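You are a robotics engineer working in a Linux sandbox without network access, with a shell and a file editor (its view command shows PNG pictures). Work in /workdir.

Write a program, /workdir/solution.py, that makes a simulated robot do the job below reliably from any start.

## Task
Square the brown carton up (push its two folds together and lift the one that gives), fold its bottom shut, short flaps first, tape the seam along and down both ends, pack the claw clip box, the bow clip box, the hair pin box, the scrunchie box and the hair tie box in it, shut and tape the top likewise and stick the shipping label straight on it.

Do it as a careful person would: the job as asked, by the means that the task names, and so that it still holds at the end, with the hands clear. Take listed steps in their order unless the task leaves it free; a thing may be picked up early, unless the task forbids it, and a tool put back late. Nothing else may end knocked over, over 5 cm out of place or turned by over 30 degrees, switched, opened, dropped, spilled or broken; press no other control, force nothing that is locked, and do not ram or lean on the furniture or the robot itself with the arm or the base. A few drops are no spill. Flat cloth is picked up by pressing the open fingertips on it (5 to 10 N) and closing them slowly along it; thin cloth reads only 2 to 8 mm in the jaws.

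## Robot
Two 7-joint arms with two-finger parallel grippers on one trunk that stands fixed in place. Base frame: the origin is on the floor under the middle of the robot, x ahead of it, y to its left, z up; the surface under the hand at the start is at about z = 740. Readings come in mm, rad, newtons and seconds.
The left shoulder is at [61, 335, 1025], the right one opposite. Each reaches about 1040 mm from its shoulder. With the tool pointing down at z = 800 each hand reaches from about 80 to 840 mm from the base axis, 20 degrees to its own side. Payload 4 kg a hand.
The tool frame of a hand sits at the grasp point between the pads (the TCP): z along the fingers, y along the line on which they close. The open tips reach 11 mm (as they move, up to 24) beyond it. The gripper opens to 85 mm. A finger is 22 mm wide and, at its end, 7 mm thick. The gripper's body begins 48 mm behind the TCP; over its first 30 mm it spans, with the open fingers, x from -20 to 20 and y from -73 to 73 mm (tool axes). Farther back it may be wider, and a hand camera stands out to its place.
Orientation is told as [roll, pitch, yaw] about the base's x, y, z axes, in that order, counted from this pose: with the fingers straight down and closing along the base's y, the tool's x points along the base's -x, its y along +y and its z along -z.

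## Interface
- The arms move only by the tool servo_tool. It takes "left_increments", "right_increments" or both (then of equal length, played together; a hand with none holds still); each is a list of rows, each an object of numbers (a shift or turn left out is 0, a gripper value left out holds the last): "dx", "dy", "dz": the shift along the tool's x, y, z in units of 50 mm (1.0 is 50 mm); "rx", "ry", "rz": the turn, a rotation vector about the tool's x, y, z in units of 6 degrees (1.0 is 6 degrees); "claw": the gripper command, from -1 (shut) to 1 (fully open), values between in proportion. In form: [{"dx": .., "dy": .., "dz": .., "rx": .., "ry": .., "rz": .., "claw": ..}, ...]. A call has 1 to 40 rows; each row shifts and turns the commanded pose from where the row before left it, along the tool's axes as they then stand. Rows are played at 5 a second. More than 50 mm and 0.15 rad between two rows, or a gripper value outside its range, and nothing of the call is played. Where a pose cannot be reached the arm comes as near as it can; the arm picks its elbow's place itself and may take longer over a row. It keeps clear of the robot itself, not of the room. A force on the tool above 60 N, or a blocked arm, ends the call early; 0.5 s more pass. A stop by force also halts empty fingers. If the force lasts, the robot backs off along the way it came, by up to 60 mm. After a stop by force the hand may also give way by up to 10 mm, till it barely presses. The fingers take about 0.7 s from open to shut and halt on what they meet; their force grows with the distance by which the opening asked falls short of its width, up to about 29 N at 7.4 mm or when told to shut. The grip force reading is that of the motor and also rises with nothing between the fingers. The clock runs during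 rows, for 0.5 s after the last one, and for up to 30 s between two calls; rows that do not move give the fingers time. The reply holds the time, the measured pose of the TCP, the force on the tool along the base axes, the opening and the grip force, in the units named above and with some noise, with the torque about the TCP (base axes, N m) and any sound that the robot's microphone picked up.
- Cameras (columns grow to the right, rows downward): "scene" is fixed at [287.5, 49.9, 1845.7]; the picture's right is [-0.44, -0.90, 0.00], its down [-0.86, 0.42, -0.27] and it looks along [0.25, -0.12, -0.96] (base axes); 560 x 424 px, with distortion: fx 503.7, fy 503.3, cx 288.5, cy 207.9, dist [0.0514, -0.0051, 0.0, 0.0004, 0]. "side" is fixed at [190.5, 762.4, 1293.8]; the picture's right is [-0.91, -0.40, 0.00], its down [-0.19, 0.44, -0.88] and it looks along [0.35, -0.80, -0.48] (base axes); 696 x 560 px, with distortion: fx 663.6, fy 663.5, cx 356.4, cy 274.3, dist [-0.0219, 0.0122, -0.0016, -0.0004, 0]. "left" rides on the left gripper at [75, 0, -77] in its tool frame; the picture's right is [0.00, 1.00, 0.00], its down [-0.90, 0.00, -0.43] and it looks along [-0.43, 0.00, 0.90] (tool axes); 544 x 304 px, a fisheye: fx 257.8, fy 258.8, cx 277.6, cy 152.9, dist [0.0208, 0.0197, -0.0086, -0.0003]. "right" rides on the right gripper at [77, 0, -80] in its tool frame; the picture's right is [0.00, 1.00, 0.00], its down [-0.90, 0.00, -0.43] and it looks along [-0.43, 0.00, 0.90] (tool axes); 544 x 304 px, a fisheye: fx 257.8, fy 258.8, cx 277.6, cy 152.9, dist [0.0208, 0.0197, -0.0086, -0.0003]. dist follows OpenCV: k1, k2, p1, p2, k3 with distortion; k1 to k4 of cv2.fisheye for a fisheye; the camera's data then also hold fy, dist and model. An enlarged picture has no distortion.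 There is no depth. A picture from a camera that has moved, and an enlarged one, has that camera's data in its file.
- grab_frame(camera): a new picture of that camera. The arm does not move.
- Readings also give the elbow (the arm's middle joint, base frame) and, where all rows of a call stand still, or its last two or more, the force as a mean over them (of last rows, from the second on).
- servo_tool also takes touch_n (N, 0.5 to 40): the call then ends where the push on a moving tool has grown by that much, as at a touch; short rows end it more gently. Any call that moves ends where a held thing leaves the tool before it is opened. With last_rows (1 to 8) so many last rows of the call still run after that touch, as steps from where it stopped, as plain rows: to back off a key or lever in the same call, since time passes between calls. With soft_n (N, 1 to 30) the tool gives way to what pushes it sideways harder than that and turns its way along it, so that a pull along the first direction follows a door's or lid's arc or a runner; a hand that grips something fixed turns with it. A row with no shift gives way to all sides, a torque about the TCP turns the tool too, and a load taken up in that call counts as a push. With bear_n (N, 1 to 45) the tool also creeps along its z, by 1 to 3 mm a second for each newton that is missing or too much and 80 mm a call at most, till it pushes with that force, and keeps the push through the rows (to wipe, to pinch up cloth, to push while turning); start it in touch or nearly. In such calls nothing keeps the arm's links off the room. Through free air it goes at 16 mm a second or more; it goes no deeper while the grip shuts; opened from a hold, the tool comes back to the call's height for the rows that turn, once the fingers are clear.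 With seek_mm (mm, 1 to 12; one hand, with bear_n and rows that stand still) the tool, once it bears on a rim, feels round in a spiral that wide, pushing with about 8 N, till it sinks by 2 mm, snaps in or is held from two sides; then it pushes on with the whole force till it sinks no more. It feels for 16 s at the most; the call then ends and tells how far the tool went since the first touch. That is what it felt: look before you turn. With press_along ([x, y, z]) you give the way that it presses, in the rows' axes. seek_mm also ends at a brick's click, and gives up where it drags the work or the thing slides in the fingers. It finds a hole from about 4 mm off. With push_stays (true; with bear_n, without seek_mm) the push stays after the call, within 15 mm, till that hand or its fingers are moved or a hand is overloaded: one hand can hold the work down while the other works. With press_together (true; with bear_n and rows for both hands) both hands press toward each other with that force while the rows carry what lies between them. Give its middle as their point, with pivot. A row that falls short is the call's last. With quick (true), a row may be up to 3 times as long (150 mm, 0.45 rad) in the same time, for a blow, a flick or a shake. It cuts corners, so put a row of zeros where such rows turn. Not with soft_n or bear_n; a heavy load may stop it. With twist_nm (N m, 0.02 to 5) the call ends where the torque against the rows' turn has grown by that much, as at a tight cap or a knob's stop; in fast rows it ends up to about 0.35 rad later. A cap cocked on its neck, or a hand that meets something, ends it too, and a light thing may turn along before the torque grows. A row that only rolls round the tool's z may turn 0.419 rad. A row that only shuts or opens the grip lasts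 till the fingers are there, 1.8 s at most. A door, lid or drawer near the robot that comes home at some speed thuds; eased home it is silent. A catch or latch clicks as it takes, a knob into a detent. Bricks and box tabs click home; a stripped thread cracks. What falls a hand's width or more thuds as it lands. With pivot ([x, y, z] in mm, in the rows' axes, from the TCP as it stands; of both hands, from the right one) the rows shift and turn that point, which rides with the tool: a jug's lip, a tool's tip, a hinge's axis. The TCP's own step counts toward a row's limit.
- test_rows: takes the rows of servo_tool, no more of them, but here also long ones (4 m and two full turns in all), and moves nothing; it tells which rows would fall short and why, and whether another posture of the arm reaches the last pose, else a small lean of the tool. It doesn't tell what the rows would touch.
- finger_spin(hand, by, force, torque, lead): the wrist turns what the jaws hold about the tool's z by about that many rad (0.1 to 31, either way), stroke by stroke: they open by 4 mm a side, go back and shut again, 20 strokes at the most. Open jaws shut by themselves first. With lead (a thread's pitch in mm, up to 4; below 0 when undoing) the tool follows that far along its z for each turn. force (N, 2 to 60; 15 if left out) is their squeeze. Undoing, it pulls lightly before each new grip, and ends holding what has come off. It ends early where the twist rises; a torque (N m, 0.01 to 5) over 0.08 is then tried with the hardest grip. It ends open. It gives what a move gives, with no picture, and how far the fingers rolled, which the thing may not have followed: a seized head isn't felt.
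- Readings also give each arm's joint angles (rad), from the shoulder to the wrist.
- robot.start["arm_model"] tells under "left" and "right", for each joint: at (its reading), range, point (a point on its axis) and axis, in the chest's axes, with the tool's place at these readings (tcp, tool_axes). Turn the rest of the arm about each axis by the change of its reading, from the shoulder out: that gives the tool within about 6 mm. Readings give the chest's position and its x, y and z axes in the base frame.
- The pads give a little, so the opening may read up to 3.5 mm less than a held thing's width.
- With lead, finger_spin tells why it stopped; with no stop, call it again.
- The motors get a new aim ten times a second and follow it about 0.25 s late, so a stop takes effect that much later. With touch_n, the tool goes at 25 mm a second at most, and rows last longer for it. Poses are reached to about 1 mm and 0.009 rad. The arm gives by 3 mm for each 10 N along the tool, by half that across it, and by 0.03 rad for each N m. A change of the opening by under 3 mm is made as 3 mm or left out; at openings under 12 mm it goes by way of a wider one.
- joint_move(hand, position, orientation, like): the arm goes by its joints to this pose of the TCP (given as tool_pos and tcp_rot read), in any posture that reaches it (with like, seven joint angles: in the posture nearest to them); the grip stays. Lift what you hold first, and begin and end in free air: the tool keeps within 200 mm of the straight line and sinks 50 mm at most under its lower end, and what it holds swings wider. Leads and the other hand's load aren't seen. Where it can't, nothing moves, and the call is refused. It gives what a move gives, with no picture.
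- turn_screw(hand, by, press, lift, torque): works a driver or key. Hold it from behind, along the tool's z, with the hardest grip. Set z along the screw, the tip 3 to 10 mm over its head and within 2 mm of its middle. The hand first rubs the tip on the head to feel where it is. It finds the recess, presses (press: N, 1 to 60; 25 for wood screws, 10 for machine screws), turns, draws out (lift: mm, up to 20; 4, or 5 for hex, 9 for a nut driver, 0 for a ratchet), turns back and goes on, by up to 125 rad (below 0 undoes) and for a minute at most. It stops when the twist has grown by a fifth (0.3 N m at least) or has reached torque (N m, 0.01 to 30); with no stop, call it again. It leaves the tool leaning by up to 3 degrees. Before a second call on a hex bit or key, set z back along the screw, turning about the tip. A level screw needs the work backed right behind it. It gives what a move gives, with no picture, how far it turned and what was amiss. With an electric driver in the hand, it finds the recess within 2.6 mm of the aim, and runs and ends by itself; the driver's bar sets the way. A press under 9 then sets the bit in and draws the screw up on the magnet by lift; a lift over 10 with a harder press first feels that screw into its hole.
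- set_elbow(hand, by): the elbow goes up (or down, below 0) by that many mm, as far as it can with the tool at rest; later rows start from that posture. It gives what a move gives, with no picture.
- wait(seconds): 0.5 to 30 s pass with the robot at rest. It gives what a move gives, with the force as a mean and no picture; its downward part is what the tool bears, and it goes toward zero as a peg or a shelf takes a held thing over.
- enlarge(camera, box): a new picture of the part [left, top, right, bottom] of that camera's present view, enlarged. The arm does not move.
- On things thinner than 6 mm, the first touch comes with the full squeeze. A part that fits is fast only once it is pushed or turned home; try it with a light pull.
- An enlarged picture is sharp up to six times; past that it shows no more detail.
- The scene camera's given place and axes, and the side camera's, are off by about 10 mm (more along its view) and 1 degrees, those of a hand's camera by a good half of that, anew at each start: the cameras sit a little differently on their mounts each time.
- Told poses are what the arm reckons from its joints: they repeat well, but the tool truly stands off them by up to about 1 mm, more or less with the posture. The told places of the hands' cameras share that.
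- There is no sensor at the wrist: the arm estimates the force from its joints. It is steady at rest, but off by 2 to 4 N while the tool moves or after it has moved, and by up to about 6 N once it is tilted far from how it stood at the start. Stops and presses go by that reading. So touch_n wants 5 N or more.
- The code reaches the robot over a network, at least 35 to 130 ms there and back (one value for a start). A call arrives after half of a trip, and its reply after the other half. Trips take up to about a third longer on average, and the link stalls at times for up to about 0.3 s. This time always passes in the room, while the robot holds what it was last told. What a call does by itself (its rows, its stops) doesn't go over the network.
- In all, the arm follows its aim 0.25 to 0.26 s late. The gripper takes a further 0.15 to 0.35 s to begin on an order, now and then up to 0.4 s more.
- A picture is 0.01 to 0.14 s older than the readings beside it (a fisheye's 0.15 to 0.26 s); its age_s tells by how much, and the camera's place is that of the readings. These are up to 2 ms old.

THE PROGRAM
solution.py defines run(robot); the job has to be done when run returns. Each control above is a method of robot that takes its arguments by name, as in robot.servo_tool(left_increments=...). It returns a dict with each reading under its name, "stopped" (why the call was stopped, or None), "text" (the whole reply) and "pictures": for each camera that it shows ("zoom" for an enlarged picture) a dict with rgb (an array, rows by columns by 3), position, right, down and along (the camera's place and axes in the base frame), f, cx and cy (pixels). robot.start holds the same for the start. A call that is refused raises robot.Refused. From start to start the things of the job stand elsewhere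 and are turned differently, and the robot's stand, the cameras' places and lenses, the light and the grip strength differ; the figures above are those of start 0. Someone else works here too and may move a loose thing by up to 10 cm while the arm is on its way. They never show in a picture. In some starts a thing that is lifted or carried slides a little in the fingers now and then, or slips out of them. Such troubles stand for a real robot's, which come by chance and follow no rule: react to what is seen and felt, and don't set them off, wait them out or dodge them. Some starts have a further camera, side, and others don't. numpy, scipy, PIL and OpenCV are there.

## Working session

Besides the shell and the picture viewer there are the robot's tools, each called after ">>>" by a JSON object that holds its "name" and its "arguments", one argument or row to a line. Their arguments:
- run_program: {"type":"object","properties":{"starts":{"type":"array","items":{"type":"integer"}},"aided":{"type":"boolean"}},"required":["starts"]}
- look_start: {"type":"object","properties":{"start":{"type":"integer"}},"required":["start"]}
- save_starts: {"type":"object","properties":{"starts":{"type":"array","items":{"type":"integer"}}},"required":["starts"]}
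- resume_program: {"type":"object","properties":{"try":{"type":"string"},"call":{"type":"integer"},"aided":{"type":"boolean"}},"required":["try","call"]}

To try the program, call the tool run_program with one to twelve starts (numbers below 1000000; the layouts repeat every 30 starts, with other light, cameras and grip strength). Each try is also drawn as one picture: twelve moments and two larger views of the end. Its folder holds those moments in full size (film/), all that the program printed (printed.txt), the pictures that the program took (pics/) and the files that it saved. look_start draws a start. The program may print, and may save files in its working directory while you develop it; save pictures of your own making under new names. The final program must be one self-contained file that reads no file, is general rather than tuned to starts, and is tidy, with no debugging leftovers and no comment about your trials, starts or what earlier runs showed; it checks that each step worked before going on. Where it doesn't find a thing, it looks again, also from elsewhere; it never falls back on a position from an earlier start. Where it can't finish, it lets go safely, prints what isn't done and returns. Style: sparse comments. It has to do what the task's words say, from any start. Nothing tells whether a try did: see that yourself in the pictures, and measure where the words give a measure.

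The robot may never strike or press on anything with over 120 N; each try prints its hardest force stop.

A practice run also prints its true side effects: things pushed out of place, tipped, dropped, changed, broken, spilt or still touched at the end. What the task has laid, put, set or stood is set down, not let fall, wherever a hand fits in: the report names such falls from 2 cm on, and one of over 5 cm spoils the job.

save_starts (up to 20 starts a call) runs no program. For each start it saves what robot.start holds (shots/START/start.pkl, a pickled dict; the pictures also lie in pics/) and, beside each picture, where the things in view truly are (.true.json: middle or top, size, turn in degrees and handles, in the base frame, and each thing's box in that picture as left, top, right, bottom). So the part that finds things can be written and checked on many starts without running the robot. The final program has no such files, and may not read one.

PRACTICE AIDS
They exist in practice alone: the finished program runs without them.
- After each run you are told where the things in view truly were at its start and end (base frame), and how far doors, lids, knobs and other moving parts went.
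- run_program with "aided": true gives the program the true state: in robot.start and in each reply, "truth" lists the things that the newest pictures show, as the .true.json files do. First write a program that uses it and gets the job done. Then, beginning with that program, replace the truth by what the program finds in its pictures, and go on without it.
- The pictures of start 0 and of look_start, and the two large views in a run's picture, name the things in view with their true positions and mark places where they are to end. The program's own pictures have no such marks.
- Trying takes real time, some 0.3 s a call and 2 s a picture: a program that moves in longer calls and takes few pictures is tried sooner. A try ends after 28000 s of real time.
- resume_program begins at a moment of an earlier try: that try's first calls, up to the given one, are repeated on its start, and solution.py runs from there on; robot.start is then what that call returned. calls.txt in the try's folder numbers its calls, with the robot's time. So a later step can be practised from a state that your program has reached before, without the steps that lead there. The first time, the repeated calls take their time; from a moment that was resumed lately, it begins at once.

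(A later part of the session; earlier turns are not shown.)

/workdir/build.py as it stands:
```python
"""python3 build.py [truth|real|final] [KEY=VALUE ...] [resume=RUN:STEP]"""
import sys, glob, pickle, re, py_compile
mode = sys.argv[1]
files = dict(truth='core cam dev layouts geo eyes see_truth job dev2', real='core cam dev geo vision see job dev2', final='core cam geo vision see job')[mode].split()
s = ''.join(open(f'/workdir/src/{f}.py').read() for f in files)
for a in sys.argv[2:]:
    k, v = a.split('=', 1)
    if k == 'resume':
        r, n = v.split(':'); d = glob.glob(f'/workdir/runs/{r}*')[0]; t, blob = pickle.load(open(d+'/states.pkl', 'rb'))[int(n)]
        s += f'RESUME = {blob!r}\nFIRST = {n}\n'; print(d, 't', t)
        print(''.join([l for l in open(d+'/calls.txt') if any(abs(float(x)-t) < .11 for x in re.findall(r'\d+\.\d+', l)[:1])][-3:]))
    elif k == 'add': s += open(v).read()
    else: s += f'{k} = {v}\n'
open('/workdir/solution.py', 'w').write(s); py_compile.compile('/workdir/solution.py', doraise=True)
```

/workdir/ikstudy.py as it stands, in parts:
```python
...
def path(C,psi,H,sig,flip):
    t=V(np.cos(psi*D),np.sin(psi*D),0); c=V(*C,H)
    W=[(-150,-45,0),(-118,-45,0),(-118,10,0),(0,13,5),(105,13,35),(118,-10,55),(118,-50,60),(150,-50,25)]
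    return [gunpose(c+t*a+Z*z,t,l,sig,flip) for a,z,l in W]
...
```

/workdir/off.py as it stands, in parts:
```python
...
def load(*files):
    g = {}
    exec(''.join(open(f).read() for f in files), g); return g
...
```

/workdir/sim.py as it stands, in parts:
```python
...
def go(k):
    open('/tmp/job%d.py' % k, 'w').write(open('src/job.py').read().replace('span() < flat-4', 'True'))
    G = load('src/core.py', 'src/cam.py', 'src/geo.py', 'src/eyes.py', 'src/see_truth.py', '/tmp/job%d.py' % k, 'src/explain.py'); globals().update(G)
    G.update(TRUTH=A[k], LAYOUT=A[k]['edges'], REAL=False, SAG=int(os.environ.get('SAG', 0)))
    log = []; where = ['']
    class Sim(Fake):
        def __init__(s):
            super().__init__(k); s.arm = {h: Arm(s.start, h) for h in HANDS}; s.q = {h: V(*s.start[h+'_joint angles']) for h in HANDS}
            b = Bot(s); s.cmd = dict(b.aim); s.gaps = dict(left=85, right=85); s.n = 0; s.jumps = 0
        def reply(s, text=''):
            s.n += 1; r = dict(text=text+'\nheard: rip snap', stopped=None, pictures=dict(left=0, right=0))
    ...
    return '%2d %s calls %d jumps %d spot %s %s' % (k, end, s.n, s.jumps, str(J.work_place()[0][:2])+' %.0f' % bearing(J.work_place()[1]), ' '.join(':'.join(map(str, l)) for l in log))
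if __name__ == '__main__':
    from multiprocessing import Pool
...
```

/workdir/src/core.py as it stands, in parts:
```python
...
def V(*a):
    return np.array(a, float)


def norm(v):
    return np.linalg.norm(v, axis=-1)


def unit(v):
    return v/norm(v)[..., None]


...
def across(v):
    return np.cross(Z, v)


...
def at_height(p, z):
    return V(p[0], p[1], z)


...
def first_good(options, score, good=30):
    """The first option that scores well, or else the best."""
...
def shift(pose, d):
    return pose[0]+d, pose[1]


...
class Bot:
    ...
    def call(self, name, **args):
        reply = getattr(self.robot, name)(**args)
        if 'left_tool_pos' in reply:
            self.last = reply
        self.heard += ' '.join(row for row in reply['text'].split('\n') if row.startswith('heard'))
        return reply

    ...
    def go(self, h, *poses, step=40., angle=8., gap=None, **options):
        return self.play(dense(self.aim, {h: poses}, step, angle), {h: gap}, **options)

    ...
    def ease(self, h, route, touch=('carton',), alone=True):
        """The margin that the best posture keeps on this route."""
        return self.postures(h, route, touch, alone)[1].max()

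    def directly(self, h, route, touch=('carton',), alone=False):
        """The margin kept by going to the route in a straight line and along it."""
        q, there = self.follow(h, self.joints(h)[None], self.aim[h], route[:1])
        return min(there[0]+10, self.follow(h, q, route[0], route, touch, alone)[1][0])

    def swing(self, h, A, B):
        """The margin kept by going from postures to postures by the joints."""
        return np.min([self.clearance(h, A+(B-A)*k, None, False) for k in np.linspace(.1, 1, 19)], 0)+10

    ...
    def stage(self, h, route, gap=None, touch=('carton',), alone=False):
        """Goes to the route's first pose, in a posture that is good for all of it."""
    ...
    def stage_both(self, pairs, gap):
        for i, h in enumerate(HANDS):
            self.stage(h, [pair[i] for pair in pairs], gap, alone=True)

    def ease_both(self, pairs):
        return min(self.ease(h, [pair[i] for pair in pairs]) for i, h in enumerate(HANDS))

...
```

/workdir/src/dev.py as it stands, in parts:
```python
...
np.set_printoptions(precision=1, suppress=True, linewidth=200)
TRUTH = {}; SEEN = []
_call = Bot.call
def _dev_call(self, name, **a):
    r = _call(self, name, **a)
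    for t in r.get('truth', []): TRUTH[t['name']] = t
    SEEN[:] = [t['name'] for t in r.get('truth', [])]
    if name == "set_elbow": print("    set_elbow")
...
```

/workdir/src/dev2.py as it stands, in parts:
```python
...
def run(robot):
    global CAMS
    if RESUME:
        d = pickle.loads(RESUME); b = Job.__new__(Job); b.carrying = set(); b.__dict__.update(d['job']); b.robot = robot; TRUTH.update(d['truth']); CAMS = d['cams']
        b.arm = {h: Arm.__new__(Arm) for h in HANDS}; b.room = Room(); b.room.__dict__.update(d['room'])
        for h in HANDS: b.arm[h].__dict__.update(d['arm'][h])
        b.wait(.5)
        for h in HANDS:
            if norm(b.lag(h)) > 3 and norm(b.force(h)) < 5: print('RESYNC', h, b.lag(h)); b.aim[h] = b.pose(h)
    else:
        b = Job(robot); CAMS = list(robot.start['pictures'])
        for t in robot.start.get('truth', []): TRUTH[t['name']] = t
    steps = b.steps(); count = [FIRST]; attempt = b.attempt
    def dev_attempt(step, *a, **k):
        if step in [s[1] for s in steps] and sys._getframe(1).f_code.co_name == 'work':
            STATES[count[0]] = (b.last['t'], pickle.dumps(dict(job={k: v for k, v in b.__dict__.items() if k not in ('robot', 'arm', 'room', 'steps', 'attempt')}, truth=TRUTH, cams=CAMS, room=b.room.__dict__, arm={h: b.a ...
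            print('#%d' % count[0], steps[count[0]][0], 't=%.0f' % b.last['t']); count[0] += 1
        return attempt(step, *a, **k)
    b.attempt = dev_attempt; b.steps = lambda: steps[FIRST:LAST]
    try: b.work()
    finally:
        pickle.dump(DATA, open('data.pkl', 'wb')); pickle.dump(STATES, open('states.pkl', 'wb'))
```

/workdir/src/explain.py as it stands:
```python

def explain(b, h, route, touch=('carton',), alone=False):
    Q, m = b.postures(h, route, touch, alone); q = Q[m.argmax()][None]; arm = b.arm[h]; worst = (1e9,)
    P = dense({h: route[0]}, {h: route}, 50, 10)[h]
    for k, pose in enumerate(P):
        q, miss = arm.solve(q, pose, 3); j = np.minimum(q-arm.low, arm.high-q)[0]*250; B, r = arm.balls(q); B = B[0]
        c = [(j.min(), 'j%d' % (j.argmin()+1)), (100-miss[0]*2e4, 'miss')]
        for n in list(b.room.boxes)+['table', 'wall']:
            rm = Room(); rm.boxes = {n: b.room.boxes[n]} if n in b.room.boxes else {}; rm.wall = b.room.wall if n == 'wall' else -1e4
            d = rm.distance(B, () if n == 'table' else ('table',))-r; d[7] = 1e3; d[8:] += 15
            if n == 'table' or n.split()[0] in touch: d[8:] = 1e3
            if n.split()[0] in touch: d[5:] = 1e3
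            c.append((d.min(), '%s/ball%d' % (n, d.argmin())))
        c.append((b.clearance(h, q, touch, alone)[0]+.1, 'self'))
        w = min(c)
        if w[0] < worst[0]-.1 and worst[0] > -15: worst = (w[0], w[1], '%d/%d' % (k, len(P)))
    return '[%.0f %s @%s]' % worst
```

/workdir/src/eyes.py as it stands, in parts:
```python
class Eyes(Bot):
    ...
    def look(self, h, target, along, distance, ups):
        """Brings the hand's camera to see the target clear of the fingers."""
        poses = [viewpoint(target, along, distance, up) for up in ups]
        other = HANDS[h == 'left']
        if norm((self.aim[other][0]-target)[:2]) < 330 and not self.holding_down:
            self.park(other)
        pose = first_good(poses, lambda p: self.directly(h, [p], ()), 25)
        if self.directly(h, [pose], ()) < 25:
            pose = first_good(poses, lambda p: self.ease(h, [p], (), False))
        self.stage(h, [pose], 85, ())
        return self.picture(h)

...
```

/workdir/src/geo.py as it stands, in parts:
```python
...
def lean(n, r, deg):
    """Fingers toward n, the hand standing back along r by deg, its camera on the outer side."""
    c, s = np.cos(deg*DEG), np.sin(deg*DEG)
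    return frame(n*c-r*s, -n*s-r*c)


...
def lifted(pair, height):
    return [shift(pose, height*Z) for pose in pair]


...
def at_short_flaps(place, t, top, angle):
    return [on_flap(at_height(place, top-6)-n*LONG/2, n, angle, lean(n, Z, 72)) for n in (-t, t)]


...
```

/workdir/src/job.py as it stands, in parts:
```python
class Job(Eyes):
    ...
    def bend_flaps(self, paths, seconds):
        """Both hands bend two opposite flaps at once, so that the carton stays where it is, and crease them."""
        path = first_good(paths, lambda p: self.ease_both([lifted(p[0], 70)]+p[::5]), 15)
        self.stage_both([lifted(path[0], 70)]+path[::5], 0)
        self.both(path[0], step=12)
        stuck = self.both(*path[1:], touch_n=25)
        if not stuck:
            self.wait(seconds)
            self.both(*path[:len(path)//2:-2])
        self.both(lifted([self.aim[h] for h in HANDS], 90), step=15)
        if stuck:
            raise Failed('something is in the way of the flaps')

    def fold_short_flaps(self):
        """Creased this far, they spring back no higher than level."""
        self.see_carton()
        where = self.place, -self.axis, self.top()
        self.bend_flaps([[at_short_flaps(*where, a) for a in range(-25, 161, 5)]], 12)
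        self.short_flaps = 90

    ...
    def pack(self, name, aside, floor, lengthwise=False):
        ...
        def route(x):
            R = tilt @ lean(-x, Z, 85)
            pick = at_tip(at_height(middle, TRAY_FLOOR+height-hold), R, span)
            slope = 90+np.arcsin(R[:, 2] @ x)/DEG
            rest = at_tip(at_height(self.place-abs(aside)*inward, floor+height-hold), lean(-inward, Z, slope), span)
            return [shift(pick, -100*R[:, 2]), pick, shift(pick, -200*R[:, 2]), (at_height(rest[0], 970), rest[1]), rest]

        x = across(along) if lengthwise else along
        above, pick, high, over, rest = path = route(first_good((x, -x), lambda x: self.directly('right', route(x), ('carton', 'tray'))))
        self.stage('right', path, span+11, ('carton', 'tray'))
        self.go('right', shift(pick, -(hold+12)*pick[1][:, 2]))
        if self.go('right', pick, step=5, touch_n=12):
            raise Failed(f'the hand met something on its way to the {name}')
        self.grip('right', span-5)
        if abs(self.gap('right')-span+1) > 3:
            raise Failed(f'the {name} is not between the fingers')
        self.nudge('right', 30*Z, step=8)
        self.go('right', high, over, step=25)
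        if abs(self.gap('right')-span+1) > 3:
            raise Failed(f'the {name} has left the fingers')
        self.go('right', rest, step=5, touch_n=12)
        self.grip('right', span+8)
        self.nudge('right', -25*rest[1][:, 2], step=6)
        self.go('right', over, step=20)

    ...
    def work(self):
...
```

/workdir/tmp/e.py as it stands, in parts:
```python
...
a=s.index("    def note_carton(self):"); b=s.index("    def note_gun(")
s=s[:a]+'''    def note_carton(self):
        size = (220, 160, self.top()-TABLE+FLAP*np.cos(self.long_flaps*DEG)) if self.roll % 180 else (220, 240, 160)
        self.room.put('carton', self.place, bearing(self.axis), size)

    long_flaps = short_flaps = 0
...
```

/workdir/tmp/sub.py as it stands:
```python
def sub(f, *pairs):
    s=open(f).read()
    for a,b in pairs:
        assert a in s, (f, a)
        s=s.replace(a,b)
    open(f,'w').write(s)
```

```bash
cd /workdir && cat > tmp/ed.py <<'EOF'
from sub import sub
sub('src/geo.py',("angle, lean(n, Z, 72)) for n in (-t, t)]","angle, lean(n, Z, np.interp(angle, (20, 90), (92, 72)))) for n in (-t, t)]"))
sub('src/job.py',("self.ease_both([lifted(p[0], 70)]+p[::5])","self.ease_both([lifted(p[0], 45)]+p[::5])"),("self.stage_both([lifted(path[0], 70)]+path[::5], 0)","self.stage_both([lifted(path[0], 45)]+path[::5], 0)"),
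("for a in range(-25, 161, 5)","for a in range(-20, 161, 5)"))
EOF
PYTHONPATH=tmp python3 tmp/ed.py; time python3 sim.py 0 3 4 6; python3 build.py truth LAST=16 resume=049:7
```

```text
 0 ok calls 462 jumps 26 spot [530. -45.] 40 push_folds0:l:6:[6 gun roll/ball10 @3/45]
 3 ok calls 480 jumps 20 spot [525. -60.] 40 push_folds0:l:7:[7 gun roll/ball10 @3/45]
 4 ok calls 464 jumps 30 spot [525. -60.] 44 push_folds0:l:4:[4 gun roll/ball10 @3/45] pack270:r:X:[-860 miss @5/22] MISS:pack270:r tape_seam/run_tape270:l:X:[27 feeder/ball5 @24/35]
 6 ok calls 491 jumps 27 spot [535.   0.] 44 take_gun90:l:3:[4 j6 @9/66] run_tape90:l:2:[49 leaflet/ball15 @24/35] turn_carton180:l:7:[8 gun roller/ball10 @27/33] run_tape270:l:7:[13 leaflet/ball15 @24/35]
/workdir/runs/049_start0 t 507.6
240 507.6 s wait
241 507.6 s grab_frame

real	1m4.142s
user	2m3.185s
sys	0m0.624s
```

```bash
cd /workdir && cat > tmp/ed.py <<'EOF'
from sub import sub
sub('src/core.py',("""    def swing(self, h, A, B):""","""    def choose(self, h, routes, touch=('carton',)):
        \"\"\"A route that the arm can take as it stands, or else the easiest.\"\"\"
        route = first_good(routes, lambda r: self.directly(h, r, touch), 25)
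        return route if self.directly(h, route, touch) >= 25 else first_good(routes, lambda r: self.ease(h, r, touch, False))

    def swing(self, h, A, B):"""))
sub('src/eyes.py',("""        pose = first_good(poses, lambda p: self.directly(h, [p], ()), 25)
        if self.directly(h, [pose], ()) < 25:
            pose = first_good(poses, lambda p: self.ease(h, [p], (), False))
        self.stage(h, [pose], 85, ())
""","""        self.stage(h, self.choose(h, [[pose] for pose in poses], ()), 85, ())
"""))
sub('src/job.py',("""            return [shift(pick, -100*R[:, 2]), pick, shift(pick, -200*R[:, 2]), (at_height(rest[0], 970), rest[1]), rest]
""","""            above = shift(pick, -90*R[:, 2])
            high = at_height(above[0]-unit(outward)*np.interp(norm(outward), (600, 740), (0, 70)), 970), R
            return [above, pick, above, high, (at_height(rest[0], 970), rest[1]), rest]
"""),
("""        above, pick, high, over, rest = path = route(first_good((x, -x), lambda x: self.directly('right', route(x), ('carton', 'tray'))))
""","""        _, pick, above, high, over, rest = path = self.choose('right', [route(x), route(-x)], ('carton', 'tray'))
"""),("self.go('right', high, over, step=25)","self.go('right', above, high, over, step=25)"))
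EOF
PYTHONPATH=tmp python3 tmp/ed.py; python3 sim.py 4 7
cat > exp/e31.py <<'EOF'

_pack = Job.pack
def pack(self, *a):
    _pack(self, *a); t = -self.axis; g = across(t); T = TRUTH; self.call('grab_frame', camera='right')
    rel = lambda q: '%.0f %.0f z%.0f' % ((V(*q)-self.place) @ t, (V(*q)-self.place) @ g, q[2])
    print('  carton', rel(T['brown carton inside']['top']), [n[:6]+' '+rel(b['centre'])+' t%.0f' % b['tilt'] for n, b in T.items() if n.endswith(' box') and norm(V(*b['centre'])-self.place) < 130])
Job.pack = pack
EOF
python3 build.py truth add=exp/e31.py
```

```text
 4 ok calls 464 jumps 29 spot [525. -60.] 44 push_folds0:l:4:[4 gun roll/ball10 @3/45] tape_seam/run_tape270:l:X:[27 feeder/ball5 @24/35]
 7 ok calls 482 jumps 31 spot [485.  -5.] 44 take_gun270:l:1:[1 j6 @9/69] stick_label270:l:X:[-11 pole/ball4 @5/9] HIT:stick_label270:l:-7
```

>>> {"name": "run_program", "arguments": {
  "starts": [0],
  "aided": true
}}

```text
start 0: the program ran to its end; ended at 1195 s after 552 calls; force stops 0; side effects: none; picture: runs/055_start0/film.png
truly, at the start (base frame, mm): brown carton middle [535.0, -16.0, 742.0], turned -103.0 degrees; claw clip box middle [573.0, -518.0, 761.0], turned 158.0 degrees; brown carton inside top [496.0, -7.0, 818.0], turned -103.0 degrees; bow clip box middle [484.0, -477.0, 757.0], turned 153.0 degrees; hair pin box middle [604.0, -458.0, 754.0], turned 154.0 degrees; scrunchie box middle [520.0, -380.0, 761.0], turned 160.0 degrees; hair tie box middle [628.0, -398.0, 758.0], turned 157.0 degrees; shipping label middle [596.0, 381.0, 815.0], turned -107.0 degrees; white order tray middle [556.0, -439.0, 747.0], turned 156.0 degrees; brown carton left wall middle [542.0, 14.0, 748.0], turned to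 2.0 degrees (shut 90.0, open 0.0); brown carton left bottom flap middle [464.0, 32.0, 748.0], turned to 0.0 degrees (shut 90.0, open 0.0); blue tape gun middle [596.0, 210.0, 769.0], turned -3.0 degrees; brown carton left top flap middle [619.0, -5.0, 748.0], turned to 0.0 degrees (shut 90.0, open 0.0); brown carton front bottom flap middle [453.0, 4.0, 742.0], turned to 0.0 degrees (shut 90.0, open 0.0); brown carton front top flap middle [616.0, -35.0, 742.0], turned to 0.0 degrees (shut 90.0, open 0.0); brown carton right top flap middle [572.0, -209.0, 744.0], turned to -0.0 degrees (shut 90.0, open 0.0)
truly, at the end (base frame, mm): brown carton middle [580.0, -116.0, 788.0], turned -139.0 degrees; shipping label middle [505.0, -35.0, 835.0], turned -49.0 degrees; white order tray middle [556.0, -439.0, 747.0], turned 156.0 degrees; label feeder middle [629.0, 371.0, 793.0], turned -107.0 degrees; blue tape gun middle [596.0, 205.0, 769.0], turned -3.0 degrees; brown carton right top flap middle [475.0, -104.0, 825.0], turned to 95.8 degrees (shut 90.0, open 0.0); brown carton right wall middle [447.0, -130.0, 788.0], turned to 88.7 degrees (shut 90.0, open 0.0); brown carton front top flap middle [554.0, -87.0, 833.0], turned to 90.2 degrees (shut 90.0, open 0.0)
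truly, parts that move: brown carton left wall turns from 90 (shut) to 0 (open) degrees: 2 at the start, 2 to 91.2 on the way, 88.7 at the end; brown carton left bottom flap turns from 90 (shut) to 0 (open) degrees: 0 at the start, 0 to 158.4 on the way, 89.7 at the end; brown carton left top flap turns from 90 (shut) to 0 (open) degrees: 0 at the start, 0 to 157.6 on the way, 95.6 at the end; brown carton front bottom flap turns from 90 (shut) to 0 (open) degrees: 0 at the start, -0.1 to 90.6 on the way, 90 at the end; brown carton front top flap turns from 90 (shut) to 0 (open) degrees: 0 at the start, -53.3 to 90.4 on the way, 90.2 at the end; brown carton right top flap turns from 90 (shut) to 0 (open) degrees: -0 at the start, -0 to 158 on the way, 95.8 at the end; brown carton back wall turns from 90 (shut) to 0 (open) degrees: 178 at the start, 47.5 to 178 on the way, 91.3 at the end; brown carton back bottom flap turns from 90 (shut) to 0 (open) degrees: 0 at the start, 0 to 90.4 on the way, 89.9 at the end
] 0.0
pack t=713 l[2,1,1] r[0,-1,-1] btf=-33 bw=91 fbf=90 ftf=-27 ltf=1 lw=89 rtf=1 rw=89 | c[582,-125,787] y-140 t90
  carton 0 0 z748 ['claw c 1 -30 z761 t0']
#9 pack the bow clip box t=713
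    carton off [0. 0. 0.] 0.0
pack t=752 l[0,2,1] r[0,-1,-2] btf=-33 bw=91 fbf=90 ftf=-27 ltf=1 lw=89 rtf=1 rw=89 | c[582,-125,787] y-140 t90
  carton 0 0 z748 ['claw c 1 -30 z761 t0', 'bow cl 1 -33 z791 t0']
#10 pack the hair pin box t=752
    carton off [0. 0. 0.] 0.0
pack t=793 l[0,0,2] r[0,-1,-4] bbf=90 btf=-33 bw=91 ftf=-27 ltf=1 lw=89 rtf=1 rw=89 | c[582,-125,787] y-140 t90
  carton 0 0 z748 ['claw c 1 -30 z761 t0', 'bow cl 1 -33 z791 t0', 'hair p 1 37 z758 t0']
#11 pack the scrunchie box t=793
    carton off [0. 0. 0.] 0.0
pack t=827 l[0,-1,1] r[0,0,-2] bbf=90 btf=-33 bw=91 ftf=-27 ltf=1 lw=89 rtf=1 rw=89 | c[582,-125,787] y-140 t90
  carton 0 0 z748 ['claw c 1 -30 z761 t0', 'bow cl 1 -33 z791 t0', 'hair p 1 37 z758 t0', 'scrunc 0 44 z785 t0']
#12 pack the hair tie box t=827
    carton off [0. 0. 0.] 0.0
pack t=863 l[2,0,0] r[1,1,-1] btf=-33 bw=91 fbf=90 ftf=-27 ltf=1 lw=89 rtf=1 rw=89 | c[582,-125,787] y-140 t90
  carton 0 0 z748 ['claw c 1 -30 z761 t0', 'bow cl 1 -33 z791 t0', 'hair p 1 37 z758 t0', 'scrunc 0 44 z785 t0', 'hair t 2 -4 z818 t0']
#13 fold the short top flaps t=863
    carton off [0. 0. 0.] 0.0
fold_short_flaps t=909 l[-1,0,-1] r[0,-1,-2] btf=-33 bw=91 ftf=-27 lbf=90 ltf=96 lw=89 rbf=90 rtf=96 rw=89 | c[586,-122,787] y-139 t90
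#14 fold the long top flaps t=909
    carton off [0. 0. 0.] 1.0
fold_long_flaps t=948 l[0,0,-1] r[1,-2,-1] bbf=90 btf=50 bw=91 fbf=90 ftf=48 ltf=96 lw=89 rbf=90 rtf=96 rw=89 | c[580,-116,787] y-139 t90
#15 tape the top t=948
    carton off [0. 0. 0.] 0.0
hold_seam t=975 l[1,0,2] r[-1,-2,8] bbf=90 btf=90 bw=91 fbf=90 ftf=88 lbf=90 ltf=96 lw=89 rbf=90 rtf=96 | c[580,-116,787] y-139 t90
take_gun t=992 l[1,-1,-2] r[-1,-1,7] bbf=90 btf=90 bw=91 fbf=90 ftf=88 lbf=90 ltf=96 lw=89 rtf=96 | c[580,-116,787] y-139 t90
    grip slant 20 -> 21.5 [-180.7   30.     3.3] 22.1 28.6
run_tape t=1062 l[-2,-1,-4] r[1,-1,-3] btf=90 bw=91 fbf=90 ftf=90 lbf=90 ltf=96 lw=89 rtf=96 rw=89 | c[580,-116,787] y-139 t90
put_gun_back t=1082 l[0,-1,-1] r[1,-2,-2] btf=90 fbf=90 ftf=90 lbf=90 ltf=96 lw=89 rbf=90 rtf=96 rw=89 | c[580,-116,787] y-139 t90
    carton off [0. 0. 0.] 0.0
#16 stick the label on t=1108
stick_label t=1184 l[1,0,-1] r[1,-1,-2] bbf=90 btf=90 bw=91 ftf=90 ltf=96 lw=89 rtf=96 rw=89 | c[580,-116,788] y-139 t90
#17 clear the hands t=1184
```

```bash
cd /workdir; head -32 runs/055_start0/printed.txt | cut -c1-160; ls runs/055_start0/film | head -20
```

```text
#0 find the things t=0
#1 square the carton up t=54
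    stage left margin 7
push_folds t=92 l[1,0,0] r[0,0,-1] bw=148 lw=32 rw=32 | c[524,-63,742] y-104 t0
set_creases t=155 l[0,-1,-1] r[0,-1,-2] bw=92 lw=88 rw=88 | c[528,-62,742] y-105 t0
#2 turn it bottom up t=161
    carton off [-1.  1.  0.] 1.0
turn_carton t=212 l[3,-2,0] r[2,-1,-4] bw=91 lw=89 rw=89 | c[448,-60,861] y-89 t90
    carton off [ 1. -2.  0.] 0.0
turn_carton t=252 l[3,0,-1] r[2,-1,-4] bw=90 lw=90 rw=90 | c[477,-2,861] y-140 t90
#3 fold the short bottom flaps t=252
    carton off [0. 0. 0.] 0.0
fold_short_flaps t=290 l[0,-1,0] r[1,2,-2] bw=90 lbf=96 lw=90 rbf=96 rw=90 | c[476,-2,861] y-140 t90
#4 fold the long bottom flaps t=290
    carton off [-1.  1.  0.] 0.0
fold_long_flaps t=331 l[2,-1,-1] r[3,-2,-2] bbf=51 bw=91 fbf=49 ftf=1 lbf=96 lw=89 rbf=96 rw=89 | c[478,-4,861] y-139 t90
#5 tape the bottom t=331
    carton off [ 3. -1.  0.] 1.0
hold_seam t=351 l[1,-2,0] r[0,-1,8] bbf=89 bw=91 fbf=89 lbf=96 lw=89 rbf=96 rw=89 | c[478,-4,861] y-139 t90
take_gun t=369 l[1,-2,-4] r[0,-1,7] bbf=90 bw=91 fbf=90 lbf=96 lw=89 rbf=96 rw=89 | c[478,-4,861] y-139 t90
    grip slant 20 -> 21.0 [-180.   30.    3.] 22.1 28.5
run_tape t=441 l[1,-2,-6] r[5,-3,-2] bbf=90 bw=91 fbf=90 lbf=96 lw=89 rbf=96 rw=89 | c[476,-6,861] y-138 t90
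put_gun_back t=460 l[0,-2,0] r[4,-1,-1] bbf=90 bw=91 fbf=90 lbf=96 lw=89 rbf=96 rw=89 | c[476,-6,861] y-138 t90
    carton off [-1. -1.  0.] 1.0
#6 stand it upright t=484
    carton off [0. 0. 0.] 1.0
turn_carton t=517 l[1,0,0] r[0,0,-1] bbf=90 bw=91 fbf=90 lbf=96 lw=89 rbf=96 rw=89 | c[448,-61,861] y-89 t90
    carton off [0. 0. 0.] 0.0
turn_carton t=561 l[0,-2,0] r[0,1,0] bbf=90 fbf=90 lbf=95 lw=89 rbf=95 rw=89 | c[525,-59,895] y-90 t180
    carton off [0. 1. 0.] -1.0
turn_carton t=604 l[-1,2,0] r[0,0,-2] btf=1 bw=91 lbf=94 ltf=1 lw=89 rtf=1 rw=89 | c[602,-60,787] y-91 t90
    carton off [1. 1. 0.] 0.0
00_0s.png
01_46s.png
02_126s.png
03_212s.png
04_329s.png
05_460s.png
06_637s.png
07_713s.png
08_794s.png
09_909s.png
10_1062s.png
11_1195s.png
```

View /workdir/runs/055_start0/film.png

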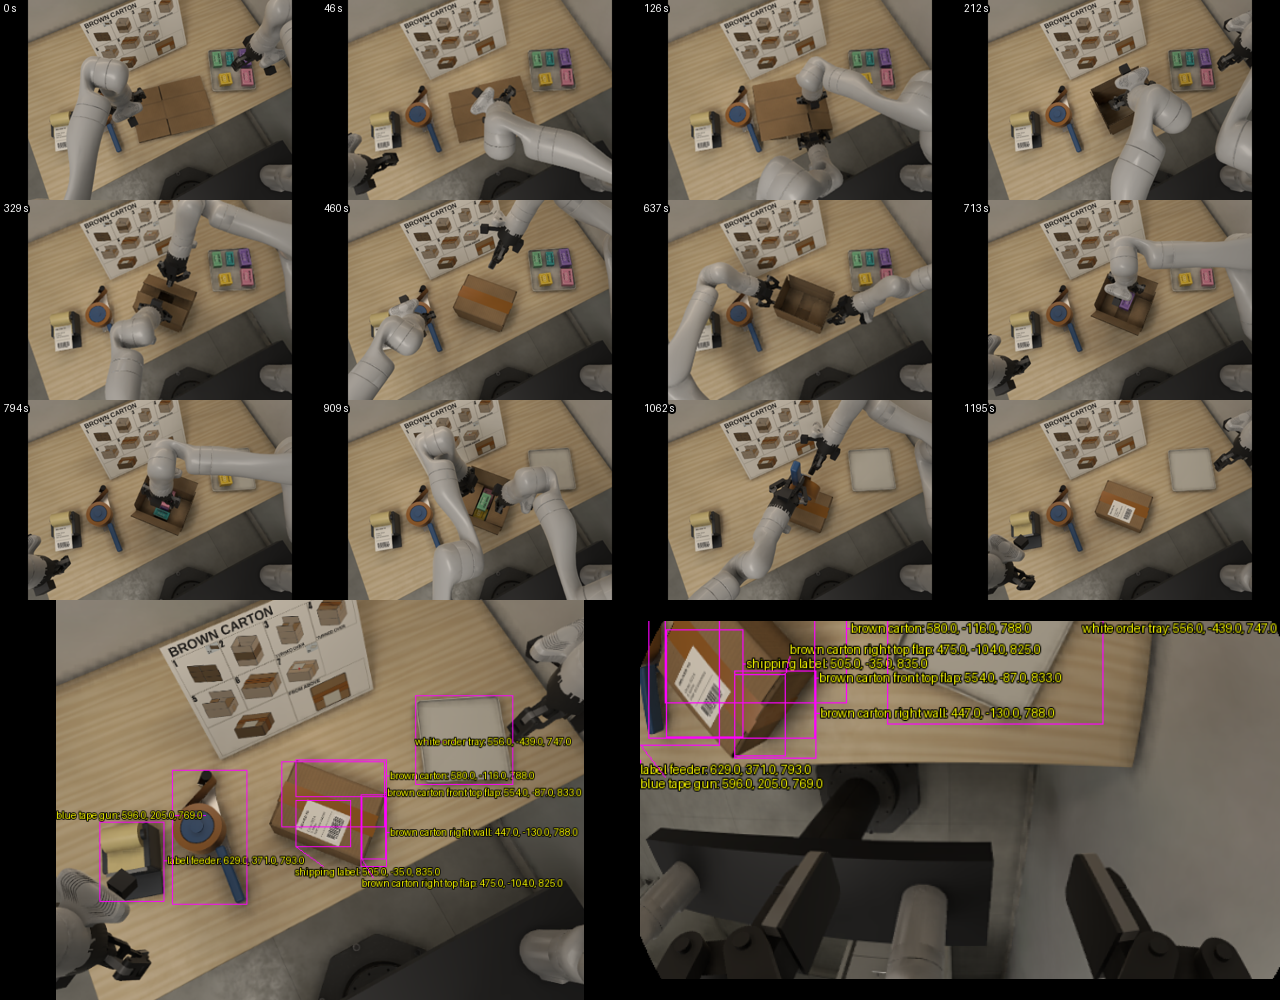

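```bash
cd /workdir && cat > tmp/show.py <<'EOF'
import pickle, sys, cv2, numpy as np, glob
def tile(ims, cols, w=None, names=None):
    w = w or ims[0].shape[1]; h = int(w*ims[0].shape[0]/ims[0].shape[1]); out = np.zeros((h*-(-len(ims)//cols), w*cols, 3), np.uint8)
    for i, im in enumerate(ims):
        if im.ndim == 2: im = np.dstack([im]*3)
        t = cv2.resize(np.ascontiguousarray(im[:, :, ::-1]), (w, h), interpolation=cv2.INTER_AREA)
        cv2.putText(t, str(names[i] if names else i), (3, 12), 0, .42, (0, 255, 255)); out[i//cols*h:(i//cols+1)*h, i % cols*w:(i % cols+1)*w] = t
    cv2.imwrite('/workdir/tmp/m.png', out)
def data(run): return pickle.load(open(glob.glob('/workdir/runs/%s*/data.pkl' % run)[0], 'rb'))
if __name__ == '__main__':
    D = data(sys.argv[1]); idx = eval(sys.argv[2]) if len(sys.argv) > 2 else range(len(D)); idx = [i for i in idx if i < len(D)]
    tile([D[i]['pic']['rgb'] for i in idx], int(sys.argv[3]) if len(sys.argv) > 3 else 6, int(sys.argv[4]) if len(sys.argv) > 4 else 320, ['%d %s %s' % (i, D[i]['tag'], D[i]['hand'][0]) for i in idx])
EOF
python3 tmp/show.py 055; cat src/calib0.py
```

```text
from scipy.optimize import least_squares
def shifted(c, e):
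    A = np.array([c['right'], c['down'], c['along']]).T
    B = A @ Rot.from_rotvec(e[3:]*D).as_matrix()
    return dict(c, position=c['position']+A @ e[:3], right=B[:, 0], down=B[:, 1], along=B[:, 2])
def table_view(c, z, box, s):
    xs = np.arange(box[0], box[1], 1/s); ys = np.arange(box[2], box[3], 1/s)
    P = np.stack(np.broadcast_arrays(xs[:, None], ys[None], z), -1)
    uv = project(c, P).astype(np.float32); H, W = c['rgb'].shape[:2]
    d = P-c['position']; n = np.linalg.norm(d, axis=-1)
    ok = (uv[..., 0] > 3) & (uv[..., 0] < W-4) & (uv[..., 1] > 3) & (uv[..., 1] < H-4) & (d @ c['along'] > .45*n) & (-d[..., 2] > .5*n)
    return cv2.remap(c['rgb'], uv[..., 0], uv[..., 1], cv2.INTER_CUBIC), ok, uv
def finger_mask(c):
    H, W = c['rgb'].shape[:2]; m = np.zeros((H, W), np.uint8)
    for s in (1, -1):
        cv2.fillPoly(m, [np.int32([(c['cx']+s*x, y) for x, y in ((70, 180), (125, 180), (165, 230), (235, 230), (260, H), (0, H), (0, 275), (100, 275), (75, 230))])], 1)
    return m > 0
def calibrate(views, z=760., s=1.):
    box = (200, 950, -720, 620); sift = cv2.SIFT_create(1500, contrastThreshold=0.012); F = []
    for c in views:
        im, ok, uv = table_view(c, z, box, s)
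        ok &= cv2.remap(np.uint8(~finger_mask(c)), uv[..., 0], uv[..., 1], cv2.INTER_NEAREST) > 0
        g = cv2.cvtColor(im, cv2.COLOR_RGB2GRAY); g = np.uint8(np.clip(g*(140/np.median(g[ok])), 0, 255))
        kp, de = sift.detectAndCompute(g, cv2.erode(np.uint8(ok), np.ones((9, 9))))
        xy = np.array([k.pt for k in kp])-0.25
        P = np.c_[box[0]+xy[:, 1]/s, box[2]+xy[:, 0]/s, np.full(len(xy), z)]
        d = rays(c, project(c, P)); F.append((d @ np.array([c['right'], c['down'], c['along']]).T, de, P))
    I, J, A, B = [], [], [], []
    for i in range(len(views)):
        for j in range(i):
            for m, n in cv2.BFMatcher().knnMatch(F[i][1], F[j][1], k=2):
                if m.distance < .75*n.distance and np.linalg.norm(F[i][2][m.queryIdx]-F[j][2][m.trainIdx]) < 150:
                    I.append(i); J.append(j); A.append(F[i][0][m.queryIdx]); B.append(F[j][0][m.trainIdx])
    I, J, A, B = map(np.array, (I, J, A, B))
    def miss(e):
        C = [shifted(c, e) for c in views]; O = np.array([c['position'] for c in C]); M = np.array([[c['right'], c['down'], c['along']] for c in C])
        a = np.einsum('ni,nij->nj', A, M[I]); b = np.einsum('ni,nij->nj', B, M[J]); n = np.cross(a, b)
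        return np.einsum('ni,ni->n', O[I]-O[J], n)/np.linalg.norm(n, axis=1)
    e = np.zeros(6); prior = V(6, 6, 6, .7, .7, .7)
    for gate in (25, 6, 2.5):
        keep = np.abs(miss(e)) < gate
        e = least_squares(lambda x: np.r_[miss(x)[keep], 2*x/prior], e, loss='soft_l1', f_scale=gate/4).x
    return e, int(keep.sum()), float(np.std(miss(e)[keep])), np.bincount(np.r_[I[keep], J[keep]])
```

View /workdir/tmp/m.png

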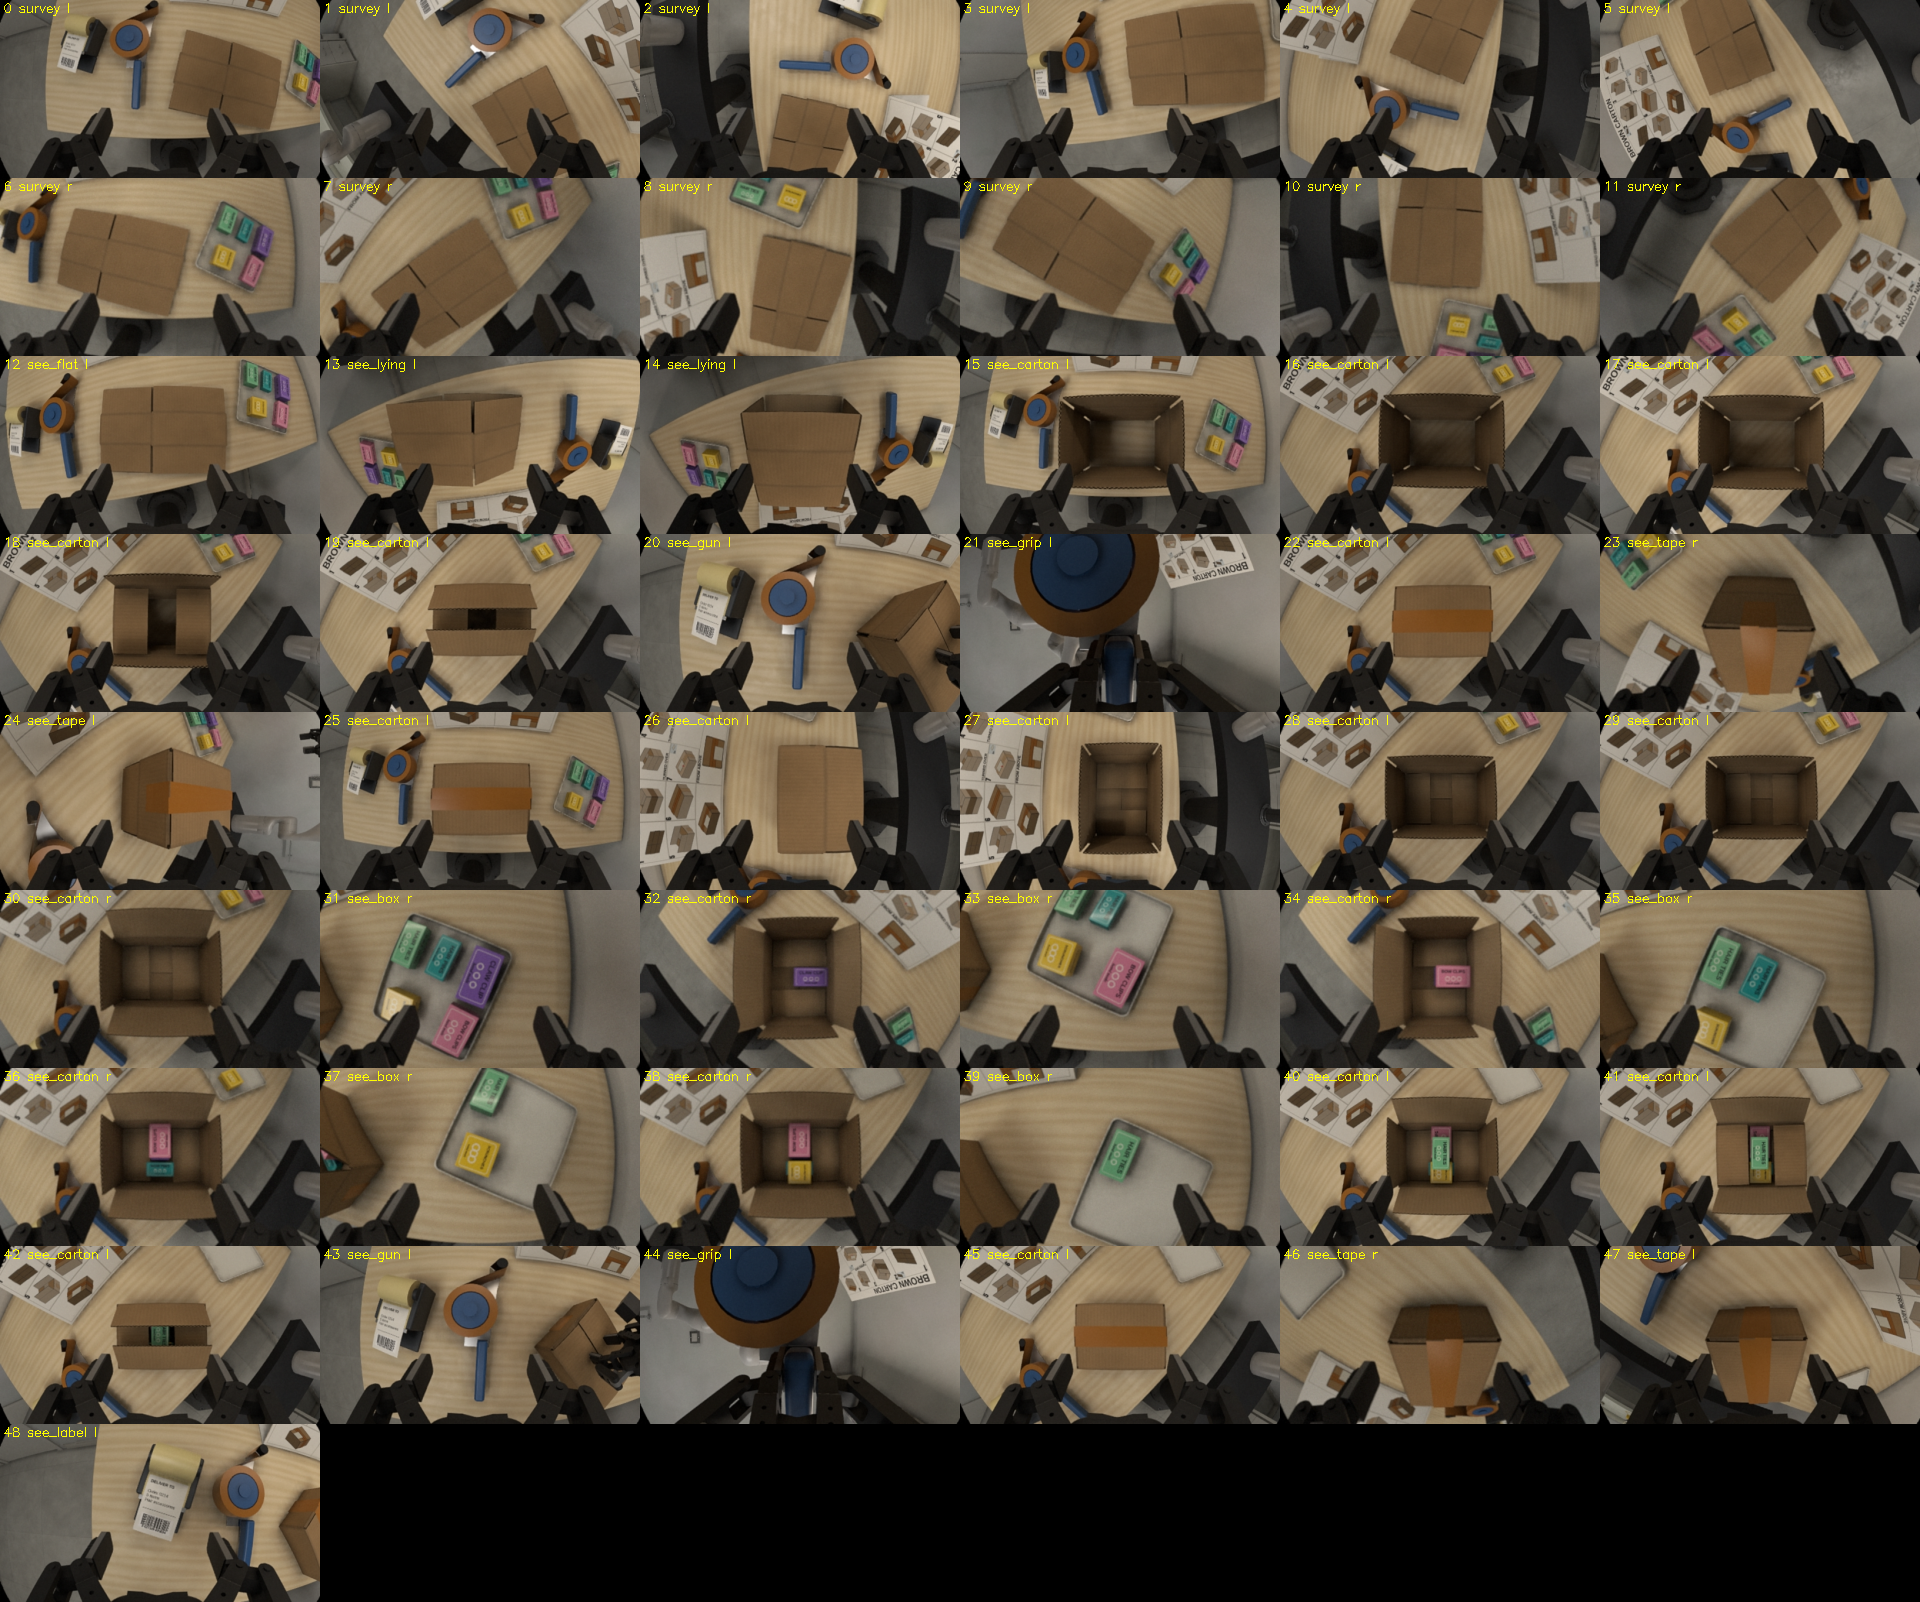

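```bash
cd /workdir && cat > tmp/ed.py <<'EOF'
from sub import sub
sub('src/job.py',("for a in range(-20, 161, 5)","for a in range(-18, 153, 5)"))
sub('src/dev.py',("TRUTH = {}; SEEN = []\n","""TRUTH = {}; SEEN = []
import builtins
def print(*a, **k):
    with open('log.txt', 'a') as f: builtins.print(*a, **k, file=f)
    if str(a[0]).startswith(('Not done', 'RESULT')): builtins.print(*a, **k)
"""))
sub('src/dev2.py',("    try: b.work()\n","    t0 = time.time()\n    try: b.work(); print('RESULT %.0f s real' % (time.time()-t0))\n"))
EOF
PYTHONPATH=tmp python3 tmp/ed.py; python3 build.py truth add=exp/e31.py
```

```text
(no output)
```

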